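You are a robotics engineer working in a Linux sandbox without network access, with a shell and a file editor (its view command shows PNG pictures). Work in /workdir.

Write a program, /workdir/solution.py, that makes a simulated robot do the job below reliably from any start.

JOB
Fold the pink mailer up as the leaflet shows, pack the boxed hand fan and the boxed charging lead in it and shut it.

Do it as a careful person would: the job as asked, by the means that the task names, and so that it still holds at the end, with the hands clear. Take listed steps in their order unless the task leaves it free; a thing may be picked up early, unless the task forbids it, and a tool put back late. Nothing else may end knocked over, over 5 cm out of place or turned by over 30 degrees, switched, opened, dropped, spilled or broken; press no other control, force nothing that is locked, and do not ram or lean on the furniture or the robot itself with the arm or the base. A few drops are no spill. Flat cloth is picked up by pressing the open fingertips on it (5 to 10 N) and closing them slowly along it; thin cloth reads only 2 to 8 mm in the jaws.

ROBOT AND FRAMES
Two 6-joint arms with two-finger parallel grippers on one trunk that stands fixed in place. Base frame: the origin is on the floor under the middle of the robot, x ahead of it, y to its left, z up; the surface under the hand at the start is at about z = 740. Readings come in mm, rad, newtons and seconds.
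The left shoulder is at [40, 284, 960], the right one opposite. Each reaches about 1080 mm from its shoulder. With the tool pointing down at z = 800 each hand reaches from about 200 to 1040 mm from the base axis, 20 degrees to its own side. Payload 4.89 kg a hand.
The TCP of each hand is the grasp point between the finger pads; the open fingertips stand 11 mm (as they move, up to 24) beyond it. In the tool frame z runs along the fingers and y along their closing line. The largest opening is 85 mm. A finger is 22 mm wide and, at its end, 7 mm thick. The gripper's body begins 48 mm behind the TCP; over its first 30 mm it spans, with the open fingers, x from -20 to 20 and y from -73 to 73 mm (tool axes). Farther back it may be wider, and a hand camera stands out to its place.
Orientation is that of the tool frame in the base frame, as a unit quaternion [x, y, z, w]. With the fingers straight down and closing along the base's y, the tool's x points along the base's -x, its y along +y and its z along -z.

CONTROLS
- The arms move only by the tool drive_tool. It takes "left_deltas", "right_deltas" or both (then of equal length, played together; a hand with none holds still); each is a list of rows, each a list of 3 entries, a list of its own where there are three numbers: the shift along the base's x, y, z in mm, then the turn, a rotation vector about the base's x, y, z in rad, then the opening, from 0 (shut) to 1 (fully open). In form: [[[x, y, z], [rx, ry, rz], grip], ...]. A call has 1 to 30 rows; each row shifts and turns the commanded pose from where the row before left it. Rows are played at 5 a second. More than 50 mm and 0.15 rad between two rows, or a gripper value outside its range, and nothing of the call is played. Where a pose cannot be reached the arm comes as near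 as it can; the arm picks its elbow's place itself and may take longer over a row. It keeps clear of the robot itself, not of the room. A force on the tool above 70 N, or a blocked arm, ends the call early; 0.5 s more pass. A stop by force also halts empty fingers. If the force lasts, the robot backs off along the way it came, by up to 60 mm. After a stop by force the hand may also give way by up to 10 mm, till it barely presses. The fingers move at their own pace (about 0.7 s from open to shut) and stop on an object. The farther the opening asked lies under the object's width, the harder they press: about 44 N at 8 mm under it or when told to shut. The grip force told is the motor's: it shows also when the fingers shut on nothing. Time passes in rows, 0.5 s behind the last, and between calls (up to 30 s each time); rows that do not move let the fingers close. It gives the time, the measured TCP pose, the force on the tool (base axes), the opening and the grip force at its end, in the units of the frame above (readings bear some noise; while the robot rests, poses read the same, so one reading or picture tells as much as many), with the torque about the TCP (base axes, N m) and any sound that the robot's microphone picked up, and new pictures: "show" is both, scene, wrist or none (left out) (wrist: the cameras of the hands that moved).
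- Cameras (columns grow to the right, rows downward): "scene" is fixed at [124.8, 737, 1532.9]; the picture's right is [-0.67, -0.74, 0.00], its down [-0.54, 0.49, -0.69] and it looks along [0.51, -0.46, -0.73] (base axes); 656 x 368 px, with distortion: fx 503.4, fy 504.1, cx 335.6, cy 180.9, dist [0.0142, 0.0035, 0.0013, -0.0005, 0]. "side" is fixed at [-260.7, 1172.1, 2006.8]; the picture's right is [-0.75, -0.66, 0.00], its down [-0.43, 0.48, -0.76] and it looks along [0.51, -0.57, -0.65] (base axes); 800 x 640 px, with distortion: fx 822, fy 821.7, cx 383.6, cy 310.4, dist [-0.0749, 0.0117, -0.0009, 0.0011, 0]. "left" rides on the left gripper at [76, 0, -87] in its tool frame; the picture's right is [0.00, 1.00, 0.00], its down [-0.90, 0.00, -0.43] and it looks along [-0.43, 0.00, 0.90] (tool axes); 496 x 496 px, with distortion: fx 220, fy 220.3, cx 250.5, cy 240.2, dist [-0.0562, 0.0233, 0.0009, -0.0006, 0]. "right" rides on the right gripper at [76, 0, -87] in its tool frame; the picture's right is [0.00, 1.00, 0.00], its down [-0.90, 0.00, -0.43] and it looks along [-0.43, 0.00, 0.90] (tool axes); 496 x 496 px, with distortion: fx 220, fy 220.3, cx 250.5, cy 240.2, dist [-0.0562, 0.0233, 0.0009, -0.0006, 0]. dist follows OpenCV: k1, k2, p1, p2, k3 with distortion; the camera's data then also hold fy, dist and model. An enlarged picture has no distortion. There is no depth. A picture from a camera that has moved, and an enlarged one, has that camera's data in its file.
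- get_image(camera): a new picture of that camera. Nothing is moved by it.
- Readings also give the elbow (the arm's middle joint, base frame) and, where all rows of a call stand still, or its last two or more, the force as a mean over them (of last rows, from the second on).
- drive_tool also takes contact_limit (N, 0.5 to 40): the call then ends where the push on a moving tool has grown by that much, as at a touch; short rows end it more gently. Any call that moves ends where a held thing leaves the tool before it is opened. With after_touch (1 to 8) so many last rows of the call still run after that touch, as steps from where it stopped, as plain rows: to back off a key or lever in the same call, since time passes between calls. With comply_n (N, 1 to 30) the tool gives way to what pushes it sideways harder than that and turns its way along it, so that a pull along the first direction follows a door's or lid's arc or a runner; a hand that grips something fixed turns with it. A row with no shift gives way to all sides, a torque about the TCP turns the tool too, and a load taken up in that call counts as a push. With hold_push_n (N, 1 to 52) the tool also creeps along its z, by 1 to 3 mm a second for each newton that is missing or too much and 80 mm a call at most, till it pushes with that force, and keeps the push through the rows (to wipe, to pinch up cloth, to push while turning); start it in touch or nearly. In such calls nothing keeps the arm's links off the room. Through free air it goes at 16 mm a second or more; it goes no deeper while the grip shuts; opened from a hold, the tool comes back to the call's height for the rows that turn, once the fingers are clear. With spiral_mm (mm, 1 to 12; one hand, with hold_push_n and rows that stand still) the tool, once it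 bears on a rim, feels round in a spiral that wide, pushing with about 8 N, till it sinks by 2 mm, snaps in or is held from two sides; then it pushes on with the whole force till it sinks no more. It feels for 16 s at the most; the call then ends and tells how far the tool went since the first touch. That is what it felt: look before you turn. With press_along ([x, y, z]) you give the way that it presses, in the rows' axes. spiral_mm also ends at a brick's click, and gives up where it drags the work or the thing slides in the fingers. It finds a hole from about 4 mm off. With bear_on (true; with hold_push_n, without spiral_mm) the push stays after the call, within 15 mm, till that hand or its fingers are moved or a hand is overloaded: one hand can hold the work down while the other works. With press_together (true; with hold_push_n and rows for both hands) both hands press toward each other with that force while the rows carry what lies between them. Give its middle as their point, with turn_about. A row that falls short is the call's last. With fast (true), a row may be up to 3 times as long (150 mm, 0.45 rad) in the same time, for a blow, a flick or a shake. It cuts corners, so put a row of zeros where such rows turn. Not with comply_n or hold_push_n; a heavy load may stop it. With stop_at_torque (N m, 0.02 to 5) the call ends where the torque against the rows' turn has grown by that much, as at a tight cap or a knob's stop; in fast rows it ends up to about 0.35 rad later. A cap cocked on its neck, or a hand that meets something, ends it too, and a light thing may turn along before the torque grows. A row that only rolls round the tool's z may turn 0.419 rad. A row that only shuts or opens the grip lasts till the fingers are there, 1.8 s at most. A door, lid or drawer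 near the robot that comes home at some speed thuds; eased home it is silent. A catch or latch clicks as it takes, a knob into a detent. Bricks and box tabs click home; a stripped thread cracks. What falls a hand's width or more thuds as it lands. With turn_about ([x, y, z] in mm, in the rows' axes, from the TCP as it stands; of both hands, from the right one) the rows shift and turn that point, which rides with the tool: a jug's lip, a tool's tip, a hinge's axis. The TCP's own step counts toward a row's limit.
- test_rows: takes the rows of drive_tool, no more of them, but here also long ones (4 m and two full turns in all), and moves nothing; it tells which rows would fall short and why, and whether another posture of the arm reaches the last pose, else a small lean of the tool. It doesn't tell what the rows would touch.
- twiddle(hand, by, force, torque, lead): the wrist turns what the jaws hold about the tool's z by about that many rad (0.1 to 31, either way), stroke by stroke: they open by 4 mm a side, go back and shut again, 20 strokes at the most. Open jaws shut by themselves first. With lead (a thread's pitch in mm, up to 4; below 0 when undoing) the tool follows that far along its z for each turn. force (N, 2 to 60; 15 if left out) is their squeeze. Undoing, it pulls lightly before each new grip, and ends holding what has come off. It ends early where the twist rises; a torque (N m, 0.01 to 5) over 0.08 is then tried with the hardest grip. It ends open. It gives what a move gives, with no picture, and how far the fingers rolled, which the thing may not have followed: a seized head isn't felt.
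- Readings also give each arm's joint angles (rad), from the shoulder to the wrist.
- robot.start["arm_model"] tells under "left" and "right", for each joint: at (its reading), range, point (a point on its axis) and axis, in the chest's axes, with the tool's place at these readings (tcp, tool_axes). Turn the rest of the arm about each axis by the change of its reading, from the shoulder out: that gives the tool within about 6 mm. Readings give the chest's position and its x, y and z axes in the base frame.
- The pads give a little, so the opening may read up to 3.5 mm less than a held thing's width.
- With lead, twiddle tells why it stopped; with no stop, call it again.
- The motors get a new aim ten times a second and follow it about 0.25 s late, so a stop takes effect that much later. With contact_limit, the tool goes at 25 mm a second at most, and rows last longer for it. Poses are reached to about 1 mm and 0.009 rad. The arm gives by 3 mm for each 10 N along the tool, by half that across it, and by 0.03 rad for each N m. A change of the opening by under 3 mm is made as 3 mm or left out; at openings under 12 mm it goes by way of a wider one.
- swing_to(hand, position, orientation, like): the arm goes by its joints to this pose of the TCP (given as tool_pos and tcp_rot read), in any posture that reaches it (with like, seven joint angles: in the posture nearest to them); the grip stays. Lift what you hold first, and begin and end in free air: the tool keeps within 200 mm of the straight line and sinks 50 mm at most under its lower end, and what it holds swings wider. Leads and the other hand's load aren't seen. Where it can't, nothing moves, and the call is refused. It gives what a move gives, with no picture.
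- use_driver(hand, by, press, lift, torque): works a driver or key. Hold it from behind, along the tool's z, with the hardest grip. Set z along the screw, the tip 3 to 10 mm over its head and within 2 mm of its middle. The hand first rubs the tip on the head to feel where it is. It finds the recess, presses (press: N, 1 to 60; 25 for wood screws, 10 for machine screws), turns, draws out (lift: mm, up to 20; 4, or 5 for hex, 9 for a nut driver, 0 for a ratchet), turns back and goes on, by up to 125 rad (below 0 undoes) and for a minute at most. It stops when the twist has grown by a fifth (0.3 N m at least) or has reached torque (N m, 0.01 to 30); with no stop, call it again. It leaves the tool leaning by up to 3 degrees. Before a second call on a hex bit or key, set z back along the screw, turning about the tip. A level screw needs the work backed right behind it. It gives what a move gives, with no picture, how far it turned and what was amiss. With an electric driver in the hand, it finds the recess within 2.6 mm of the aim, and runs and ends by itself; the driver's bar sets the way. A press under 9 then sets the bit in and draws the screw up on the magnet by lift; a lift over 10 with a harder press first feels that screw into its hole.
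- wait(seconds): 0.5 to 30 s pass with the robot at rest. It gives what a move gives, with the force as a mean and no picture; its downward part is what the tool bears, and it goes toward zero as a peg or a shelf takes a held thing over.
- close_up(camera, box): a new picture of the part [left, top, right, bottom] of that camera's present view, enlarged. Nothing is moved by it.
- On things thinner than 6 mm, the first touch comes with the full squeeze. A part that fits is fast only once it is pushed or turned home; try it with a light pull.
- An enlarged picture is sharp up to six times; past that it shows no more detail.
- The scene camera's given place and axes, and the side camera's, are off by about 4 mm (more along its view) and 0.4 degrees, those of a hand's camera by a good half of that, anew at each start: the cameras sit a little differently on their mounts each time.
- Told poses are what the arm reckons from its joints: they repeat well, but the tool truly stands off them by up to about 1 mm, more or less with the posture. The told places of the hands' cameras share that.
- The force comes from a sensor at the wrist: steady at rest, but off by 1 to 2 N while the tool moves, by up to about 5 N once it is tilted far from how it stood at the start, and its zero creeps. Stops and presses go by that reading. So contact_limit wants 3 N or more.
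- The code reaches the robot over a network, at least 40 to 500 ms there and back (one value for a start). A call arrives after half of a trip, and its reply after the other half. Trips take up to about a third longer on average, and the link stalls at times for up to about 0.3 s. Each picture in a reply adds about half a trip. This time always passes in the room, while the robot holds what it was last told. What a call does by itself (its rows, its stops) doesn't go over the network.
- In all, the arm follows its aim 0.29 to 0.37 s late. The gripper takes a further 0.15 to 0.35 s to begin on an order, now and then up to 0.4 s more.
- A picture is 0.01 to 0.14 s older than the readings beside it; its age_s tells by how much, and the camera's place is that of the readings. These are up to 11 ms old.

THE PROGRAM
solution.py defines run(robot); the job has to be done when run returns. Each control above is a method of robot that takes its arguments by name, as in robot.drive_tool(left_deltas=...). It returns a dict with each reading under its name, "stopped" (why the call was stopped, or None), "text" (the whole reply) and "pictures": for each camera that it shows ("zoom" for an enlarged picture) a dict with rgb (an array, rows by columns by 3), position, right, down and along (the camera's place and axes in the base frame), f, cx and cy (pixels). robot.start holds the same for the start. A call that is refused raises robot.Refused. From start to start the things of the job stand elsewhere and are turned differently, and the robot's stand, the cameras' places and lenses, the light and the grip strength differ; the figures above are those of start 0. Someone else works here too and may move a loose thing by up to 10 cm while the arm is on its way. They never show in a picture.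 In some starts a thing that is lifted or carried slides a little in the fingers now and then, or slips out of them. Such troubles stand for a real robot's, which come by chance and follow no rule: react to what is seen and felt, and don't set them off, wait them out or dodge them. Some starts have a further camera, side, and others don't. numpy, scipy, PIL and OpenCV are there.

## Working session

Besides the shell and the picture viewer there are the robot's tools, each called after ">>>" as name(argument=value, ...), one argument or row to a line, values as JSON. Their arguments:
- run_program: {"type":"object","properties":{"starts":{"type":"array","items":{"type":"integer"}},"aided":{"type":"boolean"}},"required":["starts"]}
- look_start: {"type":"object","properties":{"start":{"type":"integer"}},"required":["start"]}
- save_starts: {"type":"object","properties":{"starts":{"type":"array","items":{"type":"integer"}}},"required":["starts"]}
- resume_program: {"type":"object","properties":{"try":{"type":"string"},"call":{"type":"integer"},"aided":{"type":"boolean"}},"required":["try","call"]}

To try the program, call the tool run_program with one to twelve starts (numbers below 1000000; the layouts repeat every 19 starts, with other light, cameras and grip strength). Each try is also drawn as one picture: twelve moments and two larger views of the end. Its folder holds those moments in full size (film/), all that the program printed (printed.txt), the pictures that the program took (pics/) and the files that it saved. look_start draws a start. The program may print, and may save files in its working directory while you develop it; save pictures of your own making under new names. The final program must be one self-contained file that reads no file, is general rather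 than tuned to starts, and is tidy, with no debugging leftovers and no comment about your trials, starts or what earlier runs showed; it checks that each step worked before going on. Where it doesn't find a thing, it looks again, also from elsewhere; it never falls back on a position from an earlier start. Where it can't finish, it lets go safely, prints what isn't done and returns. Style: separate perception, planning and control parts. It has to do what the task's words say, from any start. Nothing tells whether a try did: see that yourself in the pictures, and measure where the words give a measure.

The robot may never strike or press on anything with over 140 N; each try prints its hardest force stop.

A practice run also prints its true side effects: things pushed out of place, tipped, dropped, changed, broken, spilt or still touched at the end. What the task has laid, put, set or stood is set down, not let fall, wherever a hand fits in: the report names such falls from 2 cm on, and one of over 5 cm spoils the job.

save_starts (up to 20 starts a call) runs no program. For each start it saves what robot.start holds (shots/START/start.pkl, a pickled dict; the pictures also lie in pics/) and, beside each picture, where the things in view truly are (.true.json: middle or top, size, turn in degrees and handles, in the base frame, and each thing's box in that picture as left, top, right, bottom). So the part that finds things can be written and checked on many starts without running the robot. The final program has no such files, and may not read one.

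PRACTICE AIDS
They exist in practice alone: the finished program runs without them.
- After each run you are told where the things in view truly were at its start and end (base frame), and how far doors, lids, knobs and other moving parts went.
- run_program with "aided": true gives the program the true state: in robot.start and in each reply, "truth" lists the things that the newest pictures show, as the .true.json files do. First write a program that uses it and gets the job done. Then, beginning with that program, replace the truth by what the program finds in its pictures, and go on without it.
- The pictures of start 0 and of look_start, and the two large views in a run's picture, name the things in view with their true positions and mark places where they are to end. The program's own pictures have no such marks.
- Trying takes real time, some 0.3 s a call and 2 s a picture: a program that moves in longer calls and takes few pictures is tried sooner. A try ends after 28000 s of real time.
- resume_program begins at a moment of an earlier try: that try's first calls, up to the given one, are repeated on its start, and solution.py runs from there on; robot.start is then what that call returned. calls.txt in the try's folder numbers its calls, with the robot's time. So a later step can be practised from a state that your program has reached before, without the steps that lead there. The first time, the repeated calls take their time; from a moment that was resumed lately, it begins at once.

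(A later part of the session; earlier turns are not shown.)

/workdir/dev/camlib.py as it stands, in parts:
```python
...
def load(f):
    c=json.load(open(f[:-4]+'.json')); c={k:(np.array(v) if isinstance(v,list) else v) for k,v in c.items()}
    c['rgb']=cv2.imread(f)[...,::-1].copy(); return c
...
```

```bash
cd /workdir; cat dev/chain_ok.py
```

```text
import numpy as np, json, pickle
from scipy.spatial.transform import Rotation as Rot
np.set_printoptions(precision=1, suppress=True, linewidth=200)
def unit(v):
    v=np.asarray(v,float); return v/np.linalg.norm(v)
def axes(z,x):
    z=unit(z); x=np.asarray(x,float); x=unit(x-z*(x@z)); return np.column_stack([x,np.cross(z,x),z])
LOG=open('log.txt','w')
def log(*a):
    print(*a,file=LOG); LOG.flush()
class Bot:
    def __init__(s,robot):
        s.r=robot; s.last=robot.start; s.cmd={}; s.T={}; s.cams={}; s.told={}; s.moved=['left','right']; s.slips=0
        s.note(robot.start)
        if 'left_tool_pos' not in s.last: s.last=robot.wait(seconds=0.5)
        for h in ('left','right'):
            p,R=s.pose(h); s.cmd[h]=[p,R,min(1,max(0,s.last[h+'_finger_gap']/85))]
    def note(s,o):
        s.now={t['name'].replace('pink mailer','m'):t for t in o.get('truth') or []}
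        s.T.update(s.now)
        for c,p in o.get('pictures',{}).items(): s.cams[c]=p
    def ang(s,full=False):
        m=s.T['m']; D={''.join(w[0] for w in n.split()[1:]).upper():t['now'] for n,t in sorted(s.T.items()) if n.startswith('m ') and 'now' in t}
        out=[f'{k}={v:.0f}' for k,v in D.items() if abs(v-(0 if full else s.told.get(k,0)))>=1.5]
        for o in out: s.told[o.split('=')[0]]=D[o.split('=')[0]]
        q=np.array([*m['centre'],m['yaw'],m['tilt']])
        if full or np.abs(q-s.told.get('m',0)).max()>1.5: s.told['m']=q; out.append(f'm{q}')
        return ' '.join(out)
    def pose(s,h):
        return np.array(s.last[h+'_tool_pos'],float),Rot.from_quat(s.last[h+'_tcp_rot']).as_matrix()
    def force(s,h): return np.array(s.last[h+'_wrist_force'],float)
    def zoom(s,cam,p,size):
        if cam in ('left','right'):
            t,R=s.pose(cam); pos=t+R@[76,0,-87]; A=np.array([R@[0,1,0],R@[-0.9027,0,-0.43],R@[-0.43,0,0.9027]]); f,cx,cy=220,248,248; W,H=496,496
        else:
            if cam not in s.cams: s.note(s.r.get_image(camera=cam))
            c=s.cams[cam]; pos=c['position']; A=np.array([c['right'],c['down'],c['along']]); f,cx,cy=c['f'],c['cx'],c['cy']; H,W=c['rgb'].shape[:2]
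        v=A@(np.asarray(p)-pos); u,w,r=cx+f*v[0]/v[2],cy+f*v[1]/v[2],f*size/2/v[2]
        o=s.r.close_up(camera=cam,box=[int(max(0,u-r)),int(max(0,w-r*H/W)),int(min(W,u+r)),int(min(H,w+r*H/W))]); s.note(o); return o
    def path(s,step=40,astep=0.12,show=None,opts={},**goals):
        W={h:[] for h in goals}; cur={h:list(s.cmd[h]) for h in goals}
        for i in range(max(len(v) for v in goals.values())):
            n=1; G={}
            for h,v in goals.items():
                p,R,g=v[min(i,len(v)-1)]
                p0,R0,g0=cur[h]; p=p0 if p is None else np.asarray(p,float); R=R0 if R is None else R; g=g0 if g is None else g
                rv=Rot.from_matrix(R@R0.T).as_rotvec(); G[h]=(p0,R0,p-p0,rv,g); cur[h]=[p,R,g]
                n=max(n,int(np.ceil(np.linalg.norm(p-p0)/step)),int(np.ceil(np.linalg.norm(rv)/astep)))
            for h,(p0,R0,d,rv,g) in G.items(): W[h]+=[[p0+d*k/n,Rot.from_rotvec(rv*k/n).as_matrix()@R0,float(g)] for k in range(1,n+1)]
        n=len(W[h]); k=0; s.moved=list(goals)
        while k<n:
            kw={}
            for h in W:
                w=[s.cmd[h]]+W[h][k:k+30]
                kw[h+'_deltas']=[[(c[0]-a[0]).tolist(),Rot.from_matrix(c[1]@a[1].T).as_rotvec().tolist(),c[2]] for a,c in zip(w,w[1:])]; s.cmd[h]=list(w[-1])
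            if show and k+30>=n: kw['show']=show
            s.last=s.r.drive_tool(**kw,**opts); s.note(s.last); st=str(s.last['stopped'])
            ex={k:v for k,v in s.last.items() if not k.startswith(('left_','right_','chest','left joints','right joints','stopped in')) and k not in('stops so far','text','time','truth','pictures') and v is not None}
            if ex and 'as much as was asked' not in st: log('   !',str(ex)[:100])
            if any('out of reach' in k or 'leant' in k for k in ex) or 'blocked' in st or 'passed its limit' in st: raise RuntimeError('fault')
            if s.last['stopped'] or 'hold_push_n' in opts:
                for h in W: s.cmd[h][:2]=s.pose(h)
            s.slips=s.slips+1 if 'held thing' in st else 0
            if s.slips>3: raise RuntimeError('slips')
            if 'held thing' in st:
                r=k+int(st.split('row ')[1].split()[0].strip(':'))-1
                return s.path(step,astep,show,opts,**{h:[tuple(x) for x in W[h][r:]] for h in W})
            if s.last['stopped']: break
            k+=30
        return s.last
    def move(s,step=40,astep=0.12,show=None,opts={},**goals):
        return s.path(step,astep,show,opts,**{h:[v] for h,v in goals.items()})
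def tipz(g): return 11+np.sqrt(57.5**2-(37-42.5*(1-g))**2)-44
sin=lambda d:np.sin(np.radians(d)); cos=lambda d:np.cos(np.radians(d))
class Fr:
    def __init__(s,b):
        m=b.T['m']; s.M=Rot.from_euler('z',m['yaw'],degrees=True).as_matrix(); s.c=np.array(m['centre'],float); s.c[2]=740
    def __call__(s,p,R,g,pt=None):
        R=s.M@R; pt=[0,0,tipz(g)] if pt is None else pt
        return (s.c+s.M@np.asarray(p,float)-R@np.asarray(pt,float),R,g)
    def w(s,p): return s.c+s.M@np.asarray(p,float)
    def at(s,b,h,pt=None):
        p,R=b.pose(h); pt=[0,0,tipz(b.cmd[h][2])] if pt is None else pt
        return s.M.T@(p+R@np.asarray(pt,float)-s.c)
    def rep(s,b,tag,pt=None,ptr=None):
        log(f"{b.last['time']:.1f} {tag}",*[f"{h[0].upper()}{s.at(b,h,pt).round()}{(s.M.T@b.force(h)).round().astype(int)}".replace('.','') for h in b.moved],b.ang(tag.endswith('!')))

HAND={-1:'left',1:'right'}
def tool(d,cam): return axes(-np.asarray(d,float),cam)
def go(b,h,wps,**k): return b.path(**{h:list(wps)},**k)
def sync(b,h):
    p,R=b.pose(h)
    if np.linalg.norm(p-b.cmd[h][0])>1.0: b.cmd[h][:2]=p,R
def rise(b,h,dz,v=(0,0,1)):
    go(b,h,[(b.cmd[h][0]+np.array(v)*dz,None,None)]); sync(b,h)
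def wait(b,t): b.last=b.r.wait(seconds=t); b.note(b.last)
def bear(b,h,n): go(b,h,[(None,None,None)]*5,opts=dict(hold_push_n=n,bear_on=True,press_along=[0,0,-1]))
def snap(b,F,p=(0,30,60),size=600,cam='side'): b.zoom(cam,F.w(p),size)
def lean(s,t,cam=1): return tool([s*sin(t),0,cos(t)],[s*cam,0,0])
def hold(b,F,s,X,Y,t,n=35):
    h=HAND[s]; R=lean(s,t)
    go(b,h,[F([X,Y,110],R,1),F([X,Y,5+11*sin(t)],R,1)]); bear(b,h,n)
def front(b):
    F=Fr(b); X=-40; R=tool([0,-sin(3),cos(3)],[-1,0,0])
    b.move(left=F([X,-105,110],R,1),right=F([50,75,110],lean(1,25),1))
    hold(b,F,1,50,75,25); F=Fr(b); F.rep(b,'hold')
    R,A=pry1(b,F,'left',[X,-140.5,0],[0,-1,0],[-1,0,0],(74,),45); F=Fr(b)
    P=lambda a,r,dz=0:F([X,-66.5-r*cos(a)-1.5*sin(a),1.5+r*sin(a)-1.5*cos(a)-dz],R,1,A)
    go(b,'left',[P(a,72,12) for a in (12,12,22,33,45)]+[P(60,73,14),P(75,74,17),P(90,55)]+[P(a,58) for a in (105,120,130,137,145,155)])
    wait(b,8); F.rep(b,'bent',A)
    go(b,'left',[P(a,58) for a in (135,120,105,90,75)]); F.rep(b,'back',A)
def grab_front(b,h,X):
    F=Fr(b); R=lean(np.sign(X),0)
    go(b,h,[F([X,-66.5,52],R,0.6)]); go(b,h,[F([X,-66.5,48],R,0)]+[(None,None,0)]*3); F.rep(b,'pinch'); return F,R
def relocate(b,goal,yaw):
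    F,R=grab_front(b,'left',-40)
    rise(b,'right',120); go(b,'right',[F([250,75,150],lean(1,25),0)])
    G=Fr(b); G.c[:2]=goal; G.M=Rot.from_euler('z',yaw,degrees=True).as_matrix()
    go(b,'left',[F([-40,-66.5,52],R,0),G([-40,-66.5,52],R,0)],step=15,astep=0.06); G.rep(b,'moved')
def letgo(b,h):
    go(b,h,[(b.cmd[h][0]-[0,0,4],None,None)]+[(None,None,0.5)]*4); rise(b,h,70)
def back(b):
    F=Fr(b); X=-40
    b.move(left=F([X,300,100],tool([0,0,1],[-1,0,0]),1),right=F([215,0,110],lean(1,20),1))
    hold(b,F,1,215,0,20); F=Fr(b); F.rep(b,'hold')
    R=tool([0,sin(3),cos(3)],[-1,0,0]); A=[0,42.5*np.sign(R[1,1]),11]; h='left'
    Q=lambda o,z:F([X,340+o,z],R,1,A)
    go(b,h,[Q(7,40),Q(7,10),Q(7,4)])
    go(b,h,[Q(7,-4)],step=0.5,opts=dict(contact_limit=3)); z=F.at(b,h,A)[2]-0.7
    go(b,h,[Q(-3,z)],step=2); F.rep(b,'in',A)
    P=lambda e,r=267,dz=0:F([X,66.5+r*cos(e),1.5+r*sin(e)-dz],R,1,A)
    go(b,h,[P(2,270,1.5),P(5,268.5,1.5),P(9,266,1.5),P(13,263,1.5),P(17,260,1.5),P(18,257,1.5)]); F.rep(b,'pry',A)
    go(b,h,[Q(8,70),Q(8,10),Q(7,2)]); F.rep(b,'free',A)
    go(b,h,[Q(-2,1)],step=3); F.rep(b,'in',A)
    for es in (((4,269,7),(9,268,7),(15,267,7),(22,267,7)),((30,267,7),(38,268,8),(46,269,10)),((55,270,13),(65,271,16),(75,271,20)),((85,271,20),(95,271,20),(105,250,0),(115,240,0))):
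        go(b,h,[P(*e) for e in es]); F.rep(b,f'el{es[-1][0]}',A)
def back2(b):
    F=Fr(b); X=-40; h='left'
    def P(e,r,t,g):
        R=tool([0,sin(t),cos(t)],[-1,0,0])
        return F([X,66.5+r*cos(e)+1.5*sin(e),1.5+r*sin(e)-1.5*cos(e)],R,g,[0,42.5*g*np.sign(R[1,1]),tipz(g)])
    for es in (((125,245,20,1),(135,245,40,1)),((135,245,40,.75),(135,245,40,.5),(135,245,40,.25),(135,245,40,0),(135,245,40,0)),((131,160,40,0),(127,90,40,0),(127,58,40,0)),((135,58,40,0),(140,58,40,0)),((145,58,40,0),(151,58,40,0),(157,58,40,0))):
        go(b,h,[P(*e) for e in es]); F.rep(b,f'el{es[-1][0]}')
    for t in (8,): wait(b,t); F.rep(b,f'w{t}')
    go(b,h,[P(e,58,40,0) for e in (130,115,100,85,70)]); F.rep(b,'free'); rise(b,h,150,F.M@[-1,0.2,0.5])
def ears(b,s):
    F=Fr(b); h=HAND[s]; R=lean(s,42)
    def W(e,X,Y,z=15): return F([s*X,e*Y,z],R,0)
    for e in (1,-1):
        go(b,h,[W(e,195,122,40),W(e,150,122)])
        go(b,h,[W(e,152,68),W(e,148,42)],step=20); F.rep(b,f'ear{e}')
        go(b,h,[W(e,138,30),W(e,125,24),W(e,110,22),W(e,92,20)],step=20); F.rep(b,f'ear{e}')
        go(b,h,[W(e,140,10,20),W(e,195,5,40)])
    R1=tool([s*sin(10),-sin(8),1],[s,0,0]); g=0.86
    go(b,h,[F([s*200,4,42],R1,g)]+[(None,None,g)]*3); F.rep(b,'ready')
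    go(b,h,[F([s*110,4,42],R1,g)],step=10); F.rep(b,'half')
    go(b,h,[F([s*58,4,42],R1,g)],step=10); F.rep(b,'swept')
    wait(b,6); F.rep(b,'w')
    go(b,h,[(None,None,0)]*5)
    go(b,h,[F([s*58,-20,110],R1,0),F([s*200,-30,110],R1,0)]); F.rep(b,'free')
def nudge(b,s):
    F=Fr(b); h=HAND[s]; R=tool([s*sin(10),-sin(25),1],[s,0,0])
    go(b,h,[F([s*95,-115,110],R,0),F([s*60,-115,50],R,0)])
    go(b,h,[F([s*60,-75,50],R,0)],step=10); F.rep(b,'nudge')
    go(b,h,[F([s*60,-95,50],R,0),F([s*95,-115,110],R,0)]); F.rep(b,'nudged')
def lidpose(F,bw,l,p,R,g):
    """p,R in the standing lid's frame: origin on the lid hinge, axes as the box's when the lid is upright"""
    M=Rot.from_euler('x',bw+l-90,degrees=True).as_matrix()
    return F(np.array([0,66.5+74.5*cos(bw),1.5+74.5*sin(bw)])+M@p,M@R,g)
def upright(b,s):
    F=Fr(b); h=HAND[s]; R=lean(s,45)
    P=lambda bw,l,g,o=0:lidpose(F,bw,l,[s*(130+o),0,74+o],R,g)
    go(b,h,[P(72,11,1,70),P(72,11,1,10)]); F.rep(b,'around')
    go(b,h,[P(78,11,.7,3),P(82,11,.4),P(84,11,.2),P(85,11,0)]+[P(85,11,0)]*4); F.rep(b,f'pinched {b.last[h+"_finger_gap"]}')
    for bw,l in ((89,0),(90,-15),(90,-28)):
        go(b,h,[P(bw,l,0)]); F.rep(b,f'{bw} {l}')
    wait(b,5); F.rep(b,'w')
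    go(b,h,[P(91,-6,0)]); F.rep(b,'back')
    go(b,h,[P(91,-6,.6)]*5+[P(91,-6,.6,70)]); F.rep(b,'free!')
def swap(b,s):
    F=Fr(b); hold(b,F,-s,-s*215,0,20); rise(b,HAND[s],60); go(b,HAND[s],[F([s*225,40,70],lean(s,35),0)]*3)
def pry1(b,F,h,edge,out,cam,links,top):
    out=np.array(out,float); up=np.array([0,0,1.]); edge=np.array(edge,float)
    R=tool(out*sin(3)+up*cos(3),cam); A=[0,42.5*np.sign(R[:,1]@out),11]
    P=lambda o,z:F(edge+out*o+up*z,R,1,A)
    go(b,h,[P(7,70),P(7,10),P(7,4)])
    go(b,h,[P(7,-4)],step=0.5,opts=dict(contact_limit=3)); z=F.at(b,h,A)[2]-0.7
    go(b,h,[P(-2,z)],step=2); o=-2
    f=(F.M.T@b.force(h))@out; o-=np.clip((13-f)/3,0,4); go(b,h,[P(o,z)]); F.rep(b,f'in {f:.0f}',A,A); o+=3
    def E(t):
        a=t/len(links)*np.arange(1,len(links)+1); L=np.array(links)
        return P(o+L@cos(a)-L.sum()+1.5*sin(t)-3*cos(t),z+0.4+1.5+L@sin(a)-1.5*cos(t)-3*sin(t))
    go(b,h,[E(t) for t in np.linspace(0,top,int(top/9)+1)[1:]]); F.rep(b,'pry',A,A)
    go(b,h,[P(8,sum(links)*sin(top)),P(8,10),P(7,4)]); F.rep(b,'free',A,A)
    return R,A
def side_up(b,s):
    F=Fr(b); h=HAND[s]
    R,A=pry1(b,F,h,[s*262,0,0],[s,0,0],[0,-1,0],(6.8,72),54); sg=np.sign(A[1])
    P=lambda e,dz,t=3,g=1:F([s*(108.3+146*cos(e)),0,1.5+146*sin(e)-dz],tool([s*sin(t),0,cos(t)],[0,-1,0]),g,[0,sg*42.5*g,tipz(g)])
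    go(b,h,[P(e,15) for e in (8,14,20,30,40,50)]+[P(60,18,3,.8),P(70,18,3,.7),P(80,20,6,.6),P(90,20,9,.5),P(100,20,12,.5)]); F.rep(b,'up')
    go(b,h,[P(e,16,12,.5) for e in (90,75,60,45)]+[F([s*205,0,150],R,.7)]); F.rep(b,'rest')
def roll(b,s):
    F=Fr(b); h=HAND[s]; Y=-4
    def tl(t): return tool([s*sin(t),0,cos(t)],[0,-1,0])
    sg=np.sign(s*tl(0)[0,1])
    def W(o,t,i,tilt,g,d=50):
        th=o+t+i; x=108.3+75*cos(o)+6.8*cos(o+t)+d*cos(th)+1.5*sin(th); z=1.5+75*sin(o)+6.8*sin(o+t)+d*sin(th)-1.5*cos(th)
        return F([s*x,Y,z],tl(tilt),g,[0,-sg*(42.5*g+5),tipz(g)])
    g=0.7
    go(b,h,[F([s*270,Y,150],tl(10),g),F([s*270,Y,80],tl(40),g),W(34,2,11,45,g)])
    for st in (((55,10,25,35,g),(75,15,30,30,g),(88,18,36,30,g)),((91,25,50,30,g),(91,35,65,25,g),(91,45,80,12,.6))):
        go(b,h,[W(*x) for x in st],step=15); F.rep(b,'roll')
def lock(b,s):
    F=Fr(b); h=HAND[s]; Y=-4; R=tool([0,0,1],[0,-1,0]); sg=np.sign(s*R[0,1])
    O=lambda g,z:F([s*110.5,Y,z],R,g,[0,sg*42.5*g,tipz(g)])
    go(b,h,[O(g,z) for g,z in ((.5,42),(.42,34),(.42,24),(.42,14))for _ in range(2)]); F.rep(b,'down')
    go(b,h,[O(g,14) for g in (.32,.22,.14) for _ in range(3)]); F.rep(b,f'shut {b.last[h+"_finger_gap"]} {b.last[h+"_gripper_force"]}')
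    go(b,h,[F([s*104.9,Y,14],R,0)]*4); F.rep(b,f'sq {b.last[h+"_finger_gap"]}')
    go(b,h,[F([s*104.9,Y,14],R,.12)]*4); F.rep(b,f'ease {b.last[h+"_finger_gap"]} {b.last[h+"_gripper_force"]}')
    for z in (8,5,2,-1,-4):
        go(b,h,[F([s*104.9,Y,z],R,.12)]*2); F.rep(b,f'z{z}')
        if b.force(h)[2]>25: break
    go(b,h,[(None,None,0)]*4); F.rep(b,f'sq {b.last[h+"_finger_gap"]}')
    go(b,h,[(None,None,.25)]*4); F.rep(b,'open')
    go(b,h,[F([s*104.9,Y,20],R,.25)]*2); F.rep(b,'up')
def pick(b,name,width,z):
    t=b.T[name]; a=t['yaw']; x=np.array([cos(a),sin(a),0]); x*=-np.sign(x[1]) or 1; R=tool([0,0,1],x); c=np.array(t['centre'],float); g=width/85
    P=lambda zz,gg:(np.array([c[0],c[1],740+zz+tipz(g)]),R,gg)
    go(b,'right',[P(140,1),P(z,1)]); go(b,'right',[P(z,g-.15)]*7); log('gap',b.last['right_finger_gap'],b.last['right_gripper_force'])
    for dz in (8,40,120):
        go(b,'right',[P(z+dz,g-.15)]*4,step=15); log('load',b.last.get('right_mean force'),b.last['right_moment'],b.last['right_finger_gap'],b.T[name]['centre'],b.T[name]['tilt'])
    return g
def pack(b):
    h='right'; F=Fr(b); go(b,'left',[F([-230,-20,150],tool([0,0,1],[0,-1,0]),1)])
    g=pick(b,'boxed charging lead',45,4); R=lean(1,0); pt=[0,0,tipz(g)]
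    go(b,h,[F([200,-20,125],R,g-.15,pt),F([0,-5,125],R,g-.15,pt),F([0,0,90],R,g-.15,pt),F([0,0,7.5],R,g-.15,pt)]); F.rep(b,'lead in')
    go(b,h,[(None,None,g+.1)]*4); rise(b,h,85); F.rep(b,'out'); R2=tool([0,0,1],[0,-1,0])
    go(b,h,[F([0,-30,100],R,.6),F([0,-41,100],R2,.6),F([0,-41,8],R2,.6)]); go(b,h,[F([0,-1,8],R2,.6)],step=10); F.rep(b,'pushed')
    go(b,h,[F([0,-10,8],R2,.6),F([0,-20,125],R2,.6),F([200,-20,125],R2,1)]); log(b.T['boxed charging lead'])
def pack2(b):
    h='right'; R=lean(1,0)
    g=pick(b,'boxed hand fan',50,20); pt=[0,0,tipz(g)]; F=Fr(b); R3=tool([0,sin(12),cos(12)],[1,0,0])
    go(b,h,[F([270,-20,140],R,g-.15,pt),F([0,-10,140],R,g-.15,pt),F([0,-5,100],R,g-.15,pt),F([0,-13,54],R3,g-.15,pt),F([0,-17,46],R3,g-.15,pt)]); F.rep(b,'fan over')
    go(b,h,[F([0,-17,28.5],R3,g-.15,pt)],step=6); F.rep(b,'fan in')
    go(b,h,[(None,None,g+.12)]*4); F.rep(b,'let go'); go(b,h,[F([0,-14,50],R3,g+.12,pt),F([0,-15,100],R,g+.12,pt)]); F.rep(b,'out!'); log(b.T['boxed charging lead']); log(b.T['boxed hand fan'])
def wingpose(F,s,l,w,g,back=0,t=25):
    M=Rot.from_euler('z',-s*w,degrees=True).as_matrix()
    return lidpose(F,89,l,np.array([s*96.4,0,0])+M@[s*(50+back*sin(t)),0,86+back*cos(t)],M@lean(s,t),g)
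def wings(b):
    F=Fr(b); both=lambda *a,**k:b.path(**{HAND[s]:[wingpose(F,s,*x) for x in a] for s in (1,-1)},**k)
    b.path(**{HAND[s]:[F([s*180,-20,228],lean(s,25),.6)] for s in (1,-1)})
    both((-5,0,.6,75),(-5,0,.6,0)); F.rep(b,'around')
    both(*[(-5,0,0)]*5); F.rep(b,f'pinch {b.last["left_finger_gap"]} {b.last["right_finger_gap"]}')
    both(*[(-5,w,0) for w in range(12,97,12)]); F.rep(b,'folded')
    for ls in ((3,11,19,27),(35,42,47)): both(*[(l,96,0) for l in ls]); F.rep(b,f'l{ls[-1]}')
def tuck(b):
    F=Fr(b); h='right'; RL=tool([0,0,1],[0,-1,0])
    def P(l,tf,g,back=0):
        M=Rot.from_euler('x',tf,degrees=True).as_matrix()
        return lidpose(F,89,l,np.array([40,0,129])+M@[back*sin(30),0,38+back*cos(30)],M@lean(1,30),g)
    b.path(left=[F([-105,-15,100],RL,.5)],right=[F([200,-30,150],lean(1,0),.6)])
    b.path(left=[F([-105,-15,45],RL,.5)]+[F([-105,-15,45],RL,0)]*5)
    F.c[:2]=[640,80]; go(b,'left',[F([-105,-15,45],RL,0)],step=15); F=Fr(b); F.rep(b,'moved')
    go(b,h,[F([70,-20,300],lean(1,30),.6),P(-5,7,.6,60),P(-5,7,.6)]+[P(-5,7,0)]*5); F.rep(b,f'pinch {b.last["left_finger_gap"]} {b.last["right_finger_gap"]}')
    go(b,h,[P(-5-tf/5.5,tf,0) for tf in range(15,116,10)]); F.rep(b,'bent'); wait(b,5)
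    go(b,h,[P(-8-(tf-65)/3,tf,0) for tf in range(105,60,-10)]); F.rep(b,'back')
    b.path(left=[(None,None,.5)]*5+[F([-105,-15,110],RL,.5)],right=[P(-8,65,.4)]*5+[P(-8,65,.4,60)]); F.rep(b,'free')
    go(b,h,[F([180,-50,250],lean(1,25),.6)])
def cappose(F,l,tf,r=45,up=0,X=25):
    a=89+l; C=np.array([X,66.5+74.5*cos(89)+129*cos(a),76+129*sin(a)]); half=(180-tf)/2; m=a+tf+half
    z=np.array([0,cos(m),sin(m)]); g=2*(r*sin(half)+1.5*cos(half))/85
    return F(C+z*(r*cos(half)-1.5*sin(half)-up),tool(-z,[1,0,0]),g)
def shut(b):
    F=Fr(b); h='right'
    go(b,h,[wingpose(F,1,47,96,.2)]*5+[wingpose(F,1,47,96,.2,70)]); F.rep(b,'right off')
    p=wingpose(F,1,47,96,.2,70); go(b,h,[(p[0]+F.M@[90,0,30],None,None),F([150,-40,215],lean(1,0),.9),cappose(F,47,60,up=50),cappose(F,47,60)]); F.rep(b,'cap')
    p=wingpose(F,-1,47,96,.2,70); go(b,'left',[wingpose(F,-1,47,96,.2)]*5+[p,(p[0]+F.M@[-90,0,30],None,None)]); F.rep(b,'left off')
    snap(b,F,(0,0,80),450,'scene')
    for st in (((47,70),(47,80),(48,90)),((49,100),(50,110)),((55,110),(60,110)),((66,108),)):
        go(b,h,[cappose(F,*x) for x in st for _ in range(2)]); F.rep(b,f'cap{st[-1]}')
    snap(b,F,(0,0,80),450,'scene')
    def Q(l,t):
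        a=89+l; R=tool([0,-sin(t),cos(t)],[1,0,0]); return F([25,67.8+86*cos(a)+1.5*sin(a),76+86*sin(a)-1.5*cos(a)],R,1,[0,42.5*np.sign(R[1,1]),11])
    for st in (((66,20),(66,20),(72,15)),((80,10),(86,5)),((91,5),),((93,5),)):
        go(b,h,[Q(*x) for x in st for _ in range(2)]); F.rep(b,f'press{st[-1]}')
    wait(b,8); rise(b,h,100); F.rep(b,'done!'); wait(b,10); F.rep(b,'later')
    snap(b,F,(0,0,80),450,'scene')
def run(robot):
    b=Bot(robot)
    tuck(b); wings(b); shut(b)
```

```bash
cd /workdir; cat dev/fake.py; cat dev/ik.py; cat dev/last.sh; cat dev/mont.py; ls runs | tail -12; ls runs/040*; nproc; free -g
```

```text
"""kinematic dry run: joint limits, reach, hand-hand and hand-table clearance"""
import numpy as np, pickle, json, glob, sys, inspect
from scipy.spatial.transform import Rotation as Rot
from scipy.spatial import cKDTree
from ik import ik
def tipz(g): return 11+np.sqrt(57.5**2-(37-42.5*(1-g))**2)-44
def slab(x,y,z,d=8):
    G=np.meshgrid(*[np.linspace(a,b,max(2,int(abs(b-a)/d)+1)) for a,b in (x,y,z)]); return np.stack([g.ravel() for g in G],1)
_c={}
def cloud(g):
    k=round(g,1)
    if k not in _c:
        t=tipz(k); h=42.5*k; P=[]
        for s in (1,-1):
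            P+=[slab((-11,11),(s*h,s*(h+7)),(t,t-37)),slab((-11,11),(s*h,s*(h+13)),(t-6,t-40))]
            for u in np.linspace(0,1,7): P.append(slab((-15,15),(s*(h+3)*(1-u),s*((h+30)*(1-u)+u*(61+7*k))),(t-47-u*(40+12*k),)*2))
        P.append(slab((-19,19),(-17,17),(-48,-100)))
        a=np.linspace(0,6.28,20)
        for z in np.arange(-102,-200,-12): P.append(np.stack([38*np.cos(a),38*np.sin(a),0*a+z],1))
        P+=[slab((66,96),(-14,14),(-85,-114)),slab((-54,-31),(-20,20),(-83,-119))]
        _c[k]=np.vstack(P)
    return _c[k]
def segd(a,b,c,d):
    t=np.linspace(0,1,12)[:,None]; return np.linalg.norm((a+t*(b-a))[:,None]-(c+t*(d-c))[None],axis=2).min()
class Fake:
    class Refused(Exception): pass
    def __init__(s,n,pose=None,hands=None):
        s.start=pickle.load(open(f'/workdir/shots/{n}/start.pkl','rb')); T={}
        for f in glob.glob(f'/workdir/shots/{n}/pics/*.true.json'):
            for t in json.load(open(f))['things']: T[t['name']]=t
        if pose: T['pink mailer']['centre'][:2]=pose[:2]; T['pink mailer']['yaw']=pose[2]
        s.T=T; s.start['truth']=list(T.values()); s.t=0; s.n=0; s.seen=set()
        s.H={h:[np.array(s.start[h+'_tool_pos']),Rot.from_quat(s.start[h+'_tcp_rot']).as_matrix(),1.] for h in ('left','right')}
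    def reply(s,stop=None):
        o=dict(stopped=stop,text='',time=s.t,truth=list(s.T.values()),pictures={}); s.n+=1
        for h,(p,R,g) in s.H.items():
            q=ik(h,p,R)['q']
            o.update({h+'_tool_pos':p.tolist(),h+'_tcp_rot':Rot.from_matrix(R).as_quat().tolist(),h+'_wrist_force':[0,0,0],h+'_moment':[0,0,0],h+'_mean force':[0,0,0],h+'_finger_gap':85*g,h+'_gripper_force':0,h+'_joint angles':[q[0],q[1],0,*q[2:]]})
        return o
    def warn(s,kind,msg):
        st=[f'{f.function}:{f.lineno}' for f in inspect.stack() if 'solution' in f.filename and f.function not in('path','go','move','play','_play')][:2]
        if (kind,*st) not in s.seen: s.seen.add((kind,*st)); print('WARN',st,kind,msg)
    def check(s):
        C={};K={}
        for h,(p,R,g) in s.H.items():
            o=K[h]=ik(h,p,R); q=o['q']; C[h]=cloud(g)@R.T+p
            if o['margin']<8: s.warn(h+' reach',round(o['margin']))
            if o['sing']<0.3: s.warn(h+' singular',round(o['sing'],2))
            if abs(q[5])>2.95: s.warn(h+' roll',q[5].round(2))
            if q[2]>2.75 or not -1.05<q[3]<4.65: s.warn(h+' elbow/wrist',q.round(2))
            if min(x[2] for x in o['pts'][2:])<740+75: s.warn(h+' wrist low',np.round(o['pts'][2:]).tolist())
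            E,W1=o['pts'][1:3]; d=segd(E,W1,o['pts'][4],p-100*R[:,2]); t=np.linspace(0,1,30)[:,None]; d2=np.linalg.norm((E+t*(W1-E))[:,None]-C[h][None],axis=2).min()
            if d<100 or d2<58: s.warn(h+' self',(round(d),round(d2)))
            if C[h][:,2].min()<735: s.warn(h+' table',C[h][:,2].min().round())
        d=cKDTree(C['left']).query(C['right'])[0].min()
        if d<14: s.warn('hands',round(d))
        L,Rr=[K[h]['pts'][1:]+[s.H[h][0]-100*s.H[h][1][:,2]] for h in ('left','right')]
        d=min(segd(L[i],L[i+1],Rr[j],Rr[j+1]) for i in range(4) for j in range(4))
        if d<125: s.warn('arms',round(d))
    def drive_tool(s,left_deltas=None,right_deltas=None,show=None,**k):
        rows={h:r for h,r in (('left',left_deltas),('right',right_deltas)) if r}
        n=len(next(iter(rows.values()))); assert 1<=n<=30
        for i in range(n):
            for h,r in rows.items():
                d,rv,g=r[i]; assert np.linalg.norm(d)<=50.01 and np.linalg.norm(rv)<=0.1501 and 0<=g<=1
                s.H[h]=[s.H[h][0]+d,Rot.from_rotvec(rv).as_matrix()@s.H[h][1],g]
            s.t+=0.2; s.check()
            if 'contact_limit' in k and any((cloud(s.H[h][2])@s.H[h][1].T+s.H[h][0])[:,2].min()<740 for h in rows): return s.reply('touch')
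        s.t+=0.8; return s.reply()
    def wait(s,seconds): s.t+=seconds; return s.reply()
    def get_image(s,camera): o=s.reply(); o['pictures']={camera:s.start['pictures'][camera]}; return o
    def close_up(s,camera,box): return s.reply()
if __name__=='__main__':
    import os; os.chdir('/tmp'); sys.path.insert(0,'/workdir'); import solution
    r=Fake(int(sys.argv[1]),[float(x) for x in sys.argv[2:5]] or None); solution.run(r); print('dry run ok: t',round(r.t),'calls',r.n)
import numpy as np
def ik(h,p,R):
    """returns dict(q=[q1,q2,q4,q5,q6,q7], margin mm, pts) for the start branch"""
    s=1 if h=='left' else -1; B=np.array([60,420*s,960.]); z=R[:,2]; W3=np.asarray(p)-242*z; d=W3-B
    r=np.hypot(d[0],d[1]); psi=np.arctan2(d[1],d[0])+s*np.arcsin(min(1,134/r))
    e=np.array([np.cos(psi),np.sin(psi),0]); n=np.array([-e[1],e[0],0]); up=np.array([0,0,1.])
    a5=np.cross(z,n); sing=np.linalg.norm(a5); a5/=sing; W2=W3-100*a5
    rho,hh=(W2-B)@e,(W2-B)[2]; L=np.hypot(rho,hh); margin=816-L; L=min(L,816.5)
    q4=np.arccos(np.clip((L*L-425**2-392**2)/(2*425*392),-1,1)); q2=np.arctan2(rho,hh)-np.arctan2(392*np.sin(q4),425+392*np.cos(q4))
    q5=q2+q4+np.arctan2(a5[2],a5@e); q6=np.arccos(np.clip(-s*z@n,-1,1))
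    x0=-a5; q7=np.arctan2(np.cross(x0,R[:,0])@(-z),x0@R[:,0])
    E=B+425*(np.sin(q2)*e+np.cos(q2)*up)
    return dict(q=np.array([-s*psi,q2,q4,q5,q6,q7]),margin=margin,sing=sing,pts=[B,E,W2+s*127*n,W2,W3])
if __name__=='__main__':
    import pickle; from scipy.spatial.transform import Rotation as Rot
    np.set_printoptions(precision=3,suppress=True)
    st=pickle.load(open('../shots/5/start.pkl','rb'))
    for h in ('left','right'):
        o=ik(h,st[h+'_tool_pos'],Rot.from_quat(st[h+'_tcp_rot']).as_matrix()); print(o['q'],st[h+'_joint angles'],o['pts'][1],st[h+'_elbow'])
d=$(ls -d /workdir/runs/* | tail -1); echo $d; date
python3 - $d <<'P' | cut -c1-${W:-250}
import sys,re
d=sys.argv[1]; C=[(int(l.split()[0]),float(l.split()[1])) for l in open(d+'/calls.txt') if l[0].isdigit()]
for l in open(d+'/log.txt'):
    m=re.match(r'(\d+\.\d) ',l)
    if m: t=float(m[1]); l='#%d '%min(C,key=lambda c:abs(c[1]-t))[0]+l[m.end():]
    print(re.sub(r'(?<=\d)\.0\b','',re.sub(r'\[ +','[',re.sub(' +',' ',l.rstrip()))))
P

fs=$(ls $d/pics/*.png | grep zoom); [ -n "$fs" ] && python3 /workdir/dev/mont.py /workdir/pics/a.png ${1:-3} ${2:-450} $fs
import sys,glob
from PIL import Image, ImageDraw
# usage: mont.py out nx width files...
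out,nx,w=sys.argv[1],int(sys.argv[2]),int(sys.argv[3]); fs=sys.argv[4:]
ims=[Image.open(f).convert('RGB') for f in fs]
ims=[im.resize((w,int(w*im.size[1]/im.size[0])),Image.LANCZOS) for im in ims]
rows=[ims[i:i+nx] for i in range(0,len(ims),nx)]
H=[max(i.size[1] for i in r) for r in rows]
M=Image.new('RGB',(w*nx,sum(H))); d=ImageDraw.Draw(M); k=0
for j,r in enumerate(rows):
    for i,im in enumerate(r):
        M.paste(im,(i*w,sum(H[:j]))); d.text((i*w+3,sum(H[:j])+3),fs[k].split('/')[-1][:-4],fill=(255,255,0)); k+=1
M.save(out)
037_start5
038_start5
039_start5
040_start5
041_start19
041_start20
041_start22
041_start23
041_start28
041_start30
041_start32
041_start37
calls.txt
film
film.png
log.txt
pics
printed.txt
solution.py
2
               total        used        free      shared  buff/cache   available
Mem:               3           0           3           0           0           3
Swap:              0           0           0
```

```bash
cd /workdir; cat runs/*/log.txt | grep '^   !' | cut -c1-130 | sed 's/[0-9]\+/N/g' | sort | uniq -c | sort -rn | head -30; head -5 runs/040_start5/calls.txt | cut -c1-300
```

```text
     24    ! {'stopped': 'stopped in row N (right hand): the held thing left the tool; the commanded pose is now the measured one'}
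     16    ! {'stops so far': 'N, the hardest at N N'}
     13    ! {'right hand out of reach, approached as far as the arm can': 'row N (row N: joint N at its end (N is at the shoulder); short
     11    ! {'stopped': "stopped in row N (left hand): touch's line, as far along as the tool got"}
      8    ! {'stopped': 'stopped in row N (right hand): the force on the tool passed its limit at N N (the readings are from after the s
      8    ! {'left hand out of reach, approached as far as the arm can': 'row N (row N: joint N at its end (N is at the shoulder); short 
      3    ! {'stopped': "stopped in row N (right hand): touch's line, as far along as the tool got"}
      2    ! {'stopped': 'stopped in row N (right hand): the held thing left the tool; the commanded pose is now 
      2    ! {'stopped': 'stopped in row N (right hand): the force on the tool passed its limit at N N (the readings are from after the 
      2    ! {'stopped': 'stopped in row N (left hand): the held thing left the tool; the commanded pose is now the measured one'}
      2    ! {'heard': 'click, click'}
      1    ! {'the right forearm leant on something, up to N N': ''}
      1    ! {'stopped': 'stopped in row N (right hand): the arm was blocked (forearm on something outside); the commanded pose is now the
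      1    ! {'stopped': 'stopped in row N (right hand): the arm was blocked (forearm on something outside); the commanded pose is now th
      1    ! {'stopped': 'stopped in row N (left hand): the held thing left the tool; the commanded pose is now t
      1    ! {'stopped': "stopped in row N (right hand): the force on the tool changed by as much as was asked; the commanded pose now li
      1    ! {'stopped': "stopped in row N (left hand): touch's line, as far along as the tool got", 'stops so far': 'N, the
      1    ! {'stopped': "stopped in row N (left hand): the force on the tool changed by as much as was asked; the commanded pose now lie
      1    ! {'right hand out of reach, approached as far as the arm can': 'row N (row N: joint N at its end (N is at the shoulder); sho
      1    ! {'right hand out of reach, approached as far as the arm can': 'row N (row N: joint N at its end (N
      1    ! {'left hand out of reach, approached as far as the arm can': 'row N (row N: joint N at its end (N is at the shoulder); shor
      1    ! lick, click'}
      1    ! 'stopped in row N (right hand): the held thing left the tool; the commanded pose is now the measur
      1    ! 'stopped in row N (right hand): the force on the tool passed its limit at N N (the readings are f
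1 3.6 s drive_tool
2 5.2 s drive_tool
3 7.0 s drive_tool
4 9.5 s drive_tool
5 12.9 s drive_tool
```

```bash
cd /workdir; python3 -c "
import json,glob
T={}
for f in glob.glob('shots/5/pics/*.true.json'):
    for t in json.load(open(f))['things']: T[t['name']]=t
for k,v in T.items(): print(k, {a:b for a,b in v.items() if a not in ('name','box')})
" | cut -c1-230; cat dev/t1.py | head -60; tail -40 solution.py; df -h /workdir | tail -1; du -sh runs
```

```text
pink mailer {'centre': [672.0, 166.0, 741.0], 'size': [216.0, 133.0, 3.0], 'yaw': -92.0, 'tilt': 0, 'foot_top_z': [740.0, 743.0]}
boxed hand fan {'centre': [630.0, -183.0, 758.0], 'size': [165.0, 50.0, 36.0], 'yaw': 29.0, 'tilt': 0, 'foot_top_z': [740.0, 776.0]}
pink mailer inside {'top': [676.0, 166.0, 743.0], 'size': [172.0, 106.0], 'yaw': -92.0}
boxed charging lead {'centre': [839.0, -143.0, 749.0], 'size': [85.0, 45.0, 18.0], 'yaw': -35.0, 'tilt': 0, 'foot_top_z': [740.0, 758.0]}
pink mailer left front ear {'centre': [574.0, 305.0, 741.0], 'handles': [[579.0, 329.0, 741.0]], 'moves': 'turns', 'axis': [1.0, -0.04, 0.0], 'pivot': [571.0, 275.0, 741.0], 'now': -0.0, 'shut_open': [90.0, 0.0]}
pink mailer left outer wall {'centre': [677.0, 312.0, 741.0], 'moves': 'turns', 'axis': [1.0, -0.04, 0.0], 'pivot': [676.0, 274.0, 741.0], 'now': -0.0, 'shut_open': [90.0, 0.0]}
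pink mailer left wall top {'centre': [678.0, 353.0, 741.0], 'moves': 'turns', 'axis': [1.0, -0.04, 0.0], 'pivot': [678.0, 349.0, 741.0], 'now': 0.0, 'shut_open': [90.0, 0.0]}
pink mailer left inner wall {'centre': [680.0, 393.0, 741.0], 'handles': [[681.0, 422.0, 741.0]], 'moves': 'turns', 'axis': [1.0, -0.04, 0.0], 'pivot': [679.0, 356.0, 741.0], 'now': 0.0, 'shut_open': [90.0, 0.0]}
electric cross screwdriver {'centre': [663.0, -521.0, 899.0], 'size': [42.0, 42.0, 134.0], 'yaw': 0.0, 'tilt': 0, 'foot_top_z': [832.0, 966.0]}
pink mailer right inner wall {'centre': [664.0, -61.0, 741.0], 'handles': [[663.0, -90.0, 741.0]], 'moves': 'turns', 'axis': [-1.0, 0.04, 0.0], 'pivot': [665.0, -24.0, 741.0], 'now': 0.0, 'shut_open': [90.0, 0.0]}
cross screwdriver {'centre': [748.0, -521.0, 841.0], 'size': [32.0, 28.0, 190.0], 'yaw': 0.0, 'tilt': 1, 'foot_top_z': [746.0, 936.0]}
pink mailer right wall top {'centre': [665.0, -21.0, 741.0], 'moves': 'turns', 'axis': [-1.0, 0.04, 0.0], 'pivot': [665.0, -17.0, 741.0], 'now': 0.0, 'shut_open': [90.0, 0.0]}
pink mailer front wall {'centre': [568.0, 170.0, 741.0], 'moves': 'turns', 'axis': [0.04, 1.0, 0.0], 'pivot': [605.0, 168.0, 741.0], 'now': 0.0, 'shut_open': [90.0, 0.0]}
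way bar (green end pushed in: it drives in; red: o {'centre': [663.0, -526.0, 848.0], 'moves': 'slides', 'axis': [0.0, -1.0, -0.01], 'now': 5.0, 'shut_open': [-5.0, 5.0]}
pink mailer left back ear {'centre': [779.0, 298.0, 741.0], 'handles': [[776.0, 322.0, 741.0]], 'moves': 'turns', 'axis': [1.0, -0.04, 0.0], 'pivot': [780.0, 267.0, 741.0], 'now': 0.0, 'shut_open': [90.0, 0.0]}
pink mailer right outer wall {'centre': [667.0, 20.0, 741.0], 'moves': 'turns', 'axis': [-1.0, 0.04, 0.0], 'pivot': [668.0, 58.0, 741.0], 'now': -0.0, 'shut_open': [90.0, 0.0]}
import pickle,glob,time,sys
exec(open('/workdir/dev/f/p0.py').read()+open('/workdir/dev/f/p1.py').read())
np.set_printoptions(precision=1,suppress=True,linewidth=200); ims=[]
for d in sorted(glob.glob('/workdir/runs/041_*')):
    R=pickle.load(open(d+'/rec.pkl','rb')); M={c:np.zeros(6) for c in ('left','right')}; t0=time.time()
    V=[View(r['pic'],M[r['cam']]) for r in R]; T=R[1]['truth']
    def e(f,n):
        if f is None: return None
        m=T[n]; x=np.array([f.state[k] for k in PLACE])-[*m['centre'][:2],m['yaw']]; x[2]=(x[2]+90)%180-90; return f'{x} {f.matched} {f.share:.2f}'
    f0=find(MAILER,V[:2],-90,60)
    f=refine(MAILER,f0.state,dict(x=20,y=20,yaw=5),V[:4],calibrate=True)
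    g={s:find(s,V[1:2],0,90) for s in (FAN,LEAD)}
    room=Room(V[:2],{MAILER:f.state,**{s:x.state for s,x in g.items() if x}})
    print(d[-2:],e(f0,'m'),e(f,'m'),'|',e(g[FAN],'boxed hand fan'),e(g[LEAD],'boxed charging lead'),room.edge,round(time.time()-t0,1))
    ims.append((room.blocked*255+room.footprints({MAILER:f.state,**{s:x.state for s,x in g.items() if x}})*100+20*(1-room.blocked))[::-1,::-1])
cv2.imwrite('/workdir/pics/a.png',np.vstack([np.hstack(ims[:4]),np.hstack(ims[4:])]))
def cls(v):
    o=np.full(v.rgb.shape,170,np.uint8)
    for m,c in ((v.colour[FAN],(255,255,255)),(v.dark,(0,0,0)),(v.green,(0,120,0)),(v.pink,(255,120,200)),(v.blue,(0,60,255)),(v.orange,(255,140,0))): o[m]=c
    return cv2.resize(o,(200,200),interpolation=cv2.INTER_AREA)
ims=[cls(View(pickle.load(open(f'/workdir/shots/{n}/start.pkl','rb'))['pictures'][c],np.zeros(6))) for n in range(16) for c in ('left','right')]
cv2.imwrite('/workdir/pics/a.png',np.vstack([np.hstack(ims[i:i+8]) for i in range(0,32,8)])[...,::-1])
    F.c[:2]=[640,80]; go(b,'left',[F([-105,-15,45],RL,0)],step=15); F=Fr(b); F.rep(b,'moved')
    go(b,h,[F([70,-20,300],lean(1,30),.6),P(-5,7,.6,60),P(-5,7,.6)]+[P(-5,7,0)]*5); F.rep(b,f'pinch {b.last["left_finger_gap"]} {b.last["right_finger_gap"]}')
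    go(b,h,[P(-5-tf/5.5,tf,0) for tf in range(15,116,10)]); F.rep(b,'bent'); wait(b,5)
    go(b,h,[P(-8-(tf-65)/3,tf,0) for tf in range(105,60,-10)]); F.rep(b,'back')
    b.path(left=[(None,None,.5)]*5+[F([-105,-15,110],RL,.5)],right=[P(-8,65,.4)]*5+[P(-8,65,.4,60)]); F.rep(b,'free')
    go(b,h,[F([180,-50,250],lean(1,25),.6)])
def cappose(F,l,tf,r=45,up=0,X=25):
    a=89+l; C=np.array([X,66.5+74.5*cos(89)+129*cos(a),76+129*sin(a)]); half=(180-tf)/2; m=a+tf+half
    z=np.array([0,cos(m),sin(m)]); g=2*(r*sin(half)+1.5*cos(half))/85
    return F(C+z*(r*cos(half)-1.5*sin(half)-up),tool(-z,[1,0,0]),g)
def shut(b):
    F=Fr(b); h='right'
    go(b,h,[wingpose(F,1,47,96,.2)]*5+[wingpose(F,1,47,96,.2,70)]); F.rep(b,'right off')
    p=wingpose(F,1,47,96,.2,70); go(b,h,[(p[0]+F.M@[90,0,30],None,None),F([150,-40,215],lean(1,0),.9),cappose(F,47,60,up=50),cappose(F,47,60)]); F.rep(b,'cap')
    p=wingpose(F,-1,47,96,.2,70); go(b,'left',[wingpose(F,-1,47,96,.2)]*5+[p,(p[0]+F.M@[-90,0,30],None,None)]); F.rep(b,'left off')
    snap(b,F,(0,0,80),450,'scene')
    for st in (((47,70),(47,80),(48,90)),((49,100),(50,110)),((55,110),(60,110)),((66,108),)):
        go(b,h,[cappose(F,*x) for x in st for _ in range(2)]); F.rep(b,f'cap{st[-1]}')
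    snap(b,F,(0,0,80),450,'scene')
    def Q(l,t):
        a=89+l; R=tool([0,-sin(t),cos(t)],[1,0,0]); return F([25,67.8+86*cos(a)+1.5*sin(a),76+86*sin(a)-1.5*cos(a)],R,1,[0,42.5*np.sign(R[1,1]),11])
    for st in (((66,20),(66,20),(72,15)),((80,10),(86,5)),((91,5),),((93,5),)):
        go(b,h,[Q(*x) for x in st for _ in range(2)]); F.rep(b,f'press{st[-1]}')
    wait(b,8); rise(b,h,100); F.rep(b,'done!'); wait(b,10); F.rep(b,'later')
    snap(b,F,(0,0,80),450,'scene')
REC=[]
def shot(b,tag,cams=('left','right')):
    for c in cams:
        o=b.r.get_image(camera=c); b.note(o)
        REC.append(dict(tag=tag,cam=c,pic=o['pictures'][c],truth=dict(b.T),now=list(b.now),rd={k:v for k,v in o.items() if k.startswith(('left_','right_'))}))
    pickle.dump(REC,open('rec.pkl','wb'))
    log(tag,[(k[:7],b.T[k]['centre'][:2],b.T[k]['yaw']) for k in ('m','boxed hand fan','boxed charging lead') if k in b.T])
def run(robot):
    b=Bot(robot); R=tool([0,0,1],[-1,0,0])
    b.move(left=([680,300,1120],R,1),right=([680,-120,1120],R,1)); shot(b,'A'); F=Fr(b)
    b.move(**{HAND[s]:F([s*130,60,190],lean(s,0),1) for s in (1,-1)}); shot(b,'B'); F=Fr(b)
    b.move(left=F([-130,-105,150],lean(-1,0),1),right=F([50,75,110],lean(1,25),1))
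    F=Fr(b); hold(b,F,1,50,75,25,12); shot(b,'C',('right',)); F=Fr(b); F.rep(b,'hold!')
    G=Fr(b); G.c[:2]=[615,F.c[1]+30]; G.M=Rot.from_euler('z',-90,degrees=True).as_matrix()
    p,R=b.pose('right'); go(b,'right',[(G.w(F.M.T@(p-F.c)),G.M@F.M.T@R,1)],step=8,astep=0.04,opts=dict(hold_push_n=12,bear_on=True,press_along=[0,0,-1])); log('goal',G.c); G.rep(b,'dragged!')
/dev/vda        252G  1.8G   80G   3% /
277M	runs
```

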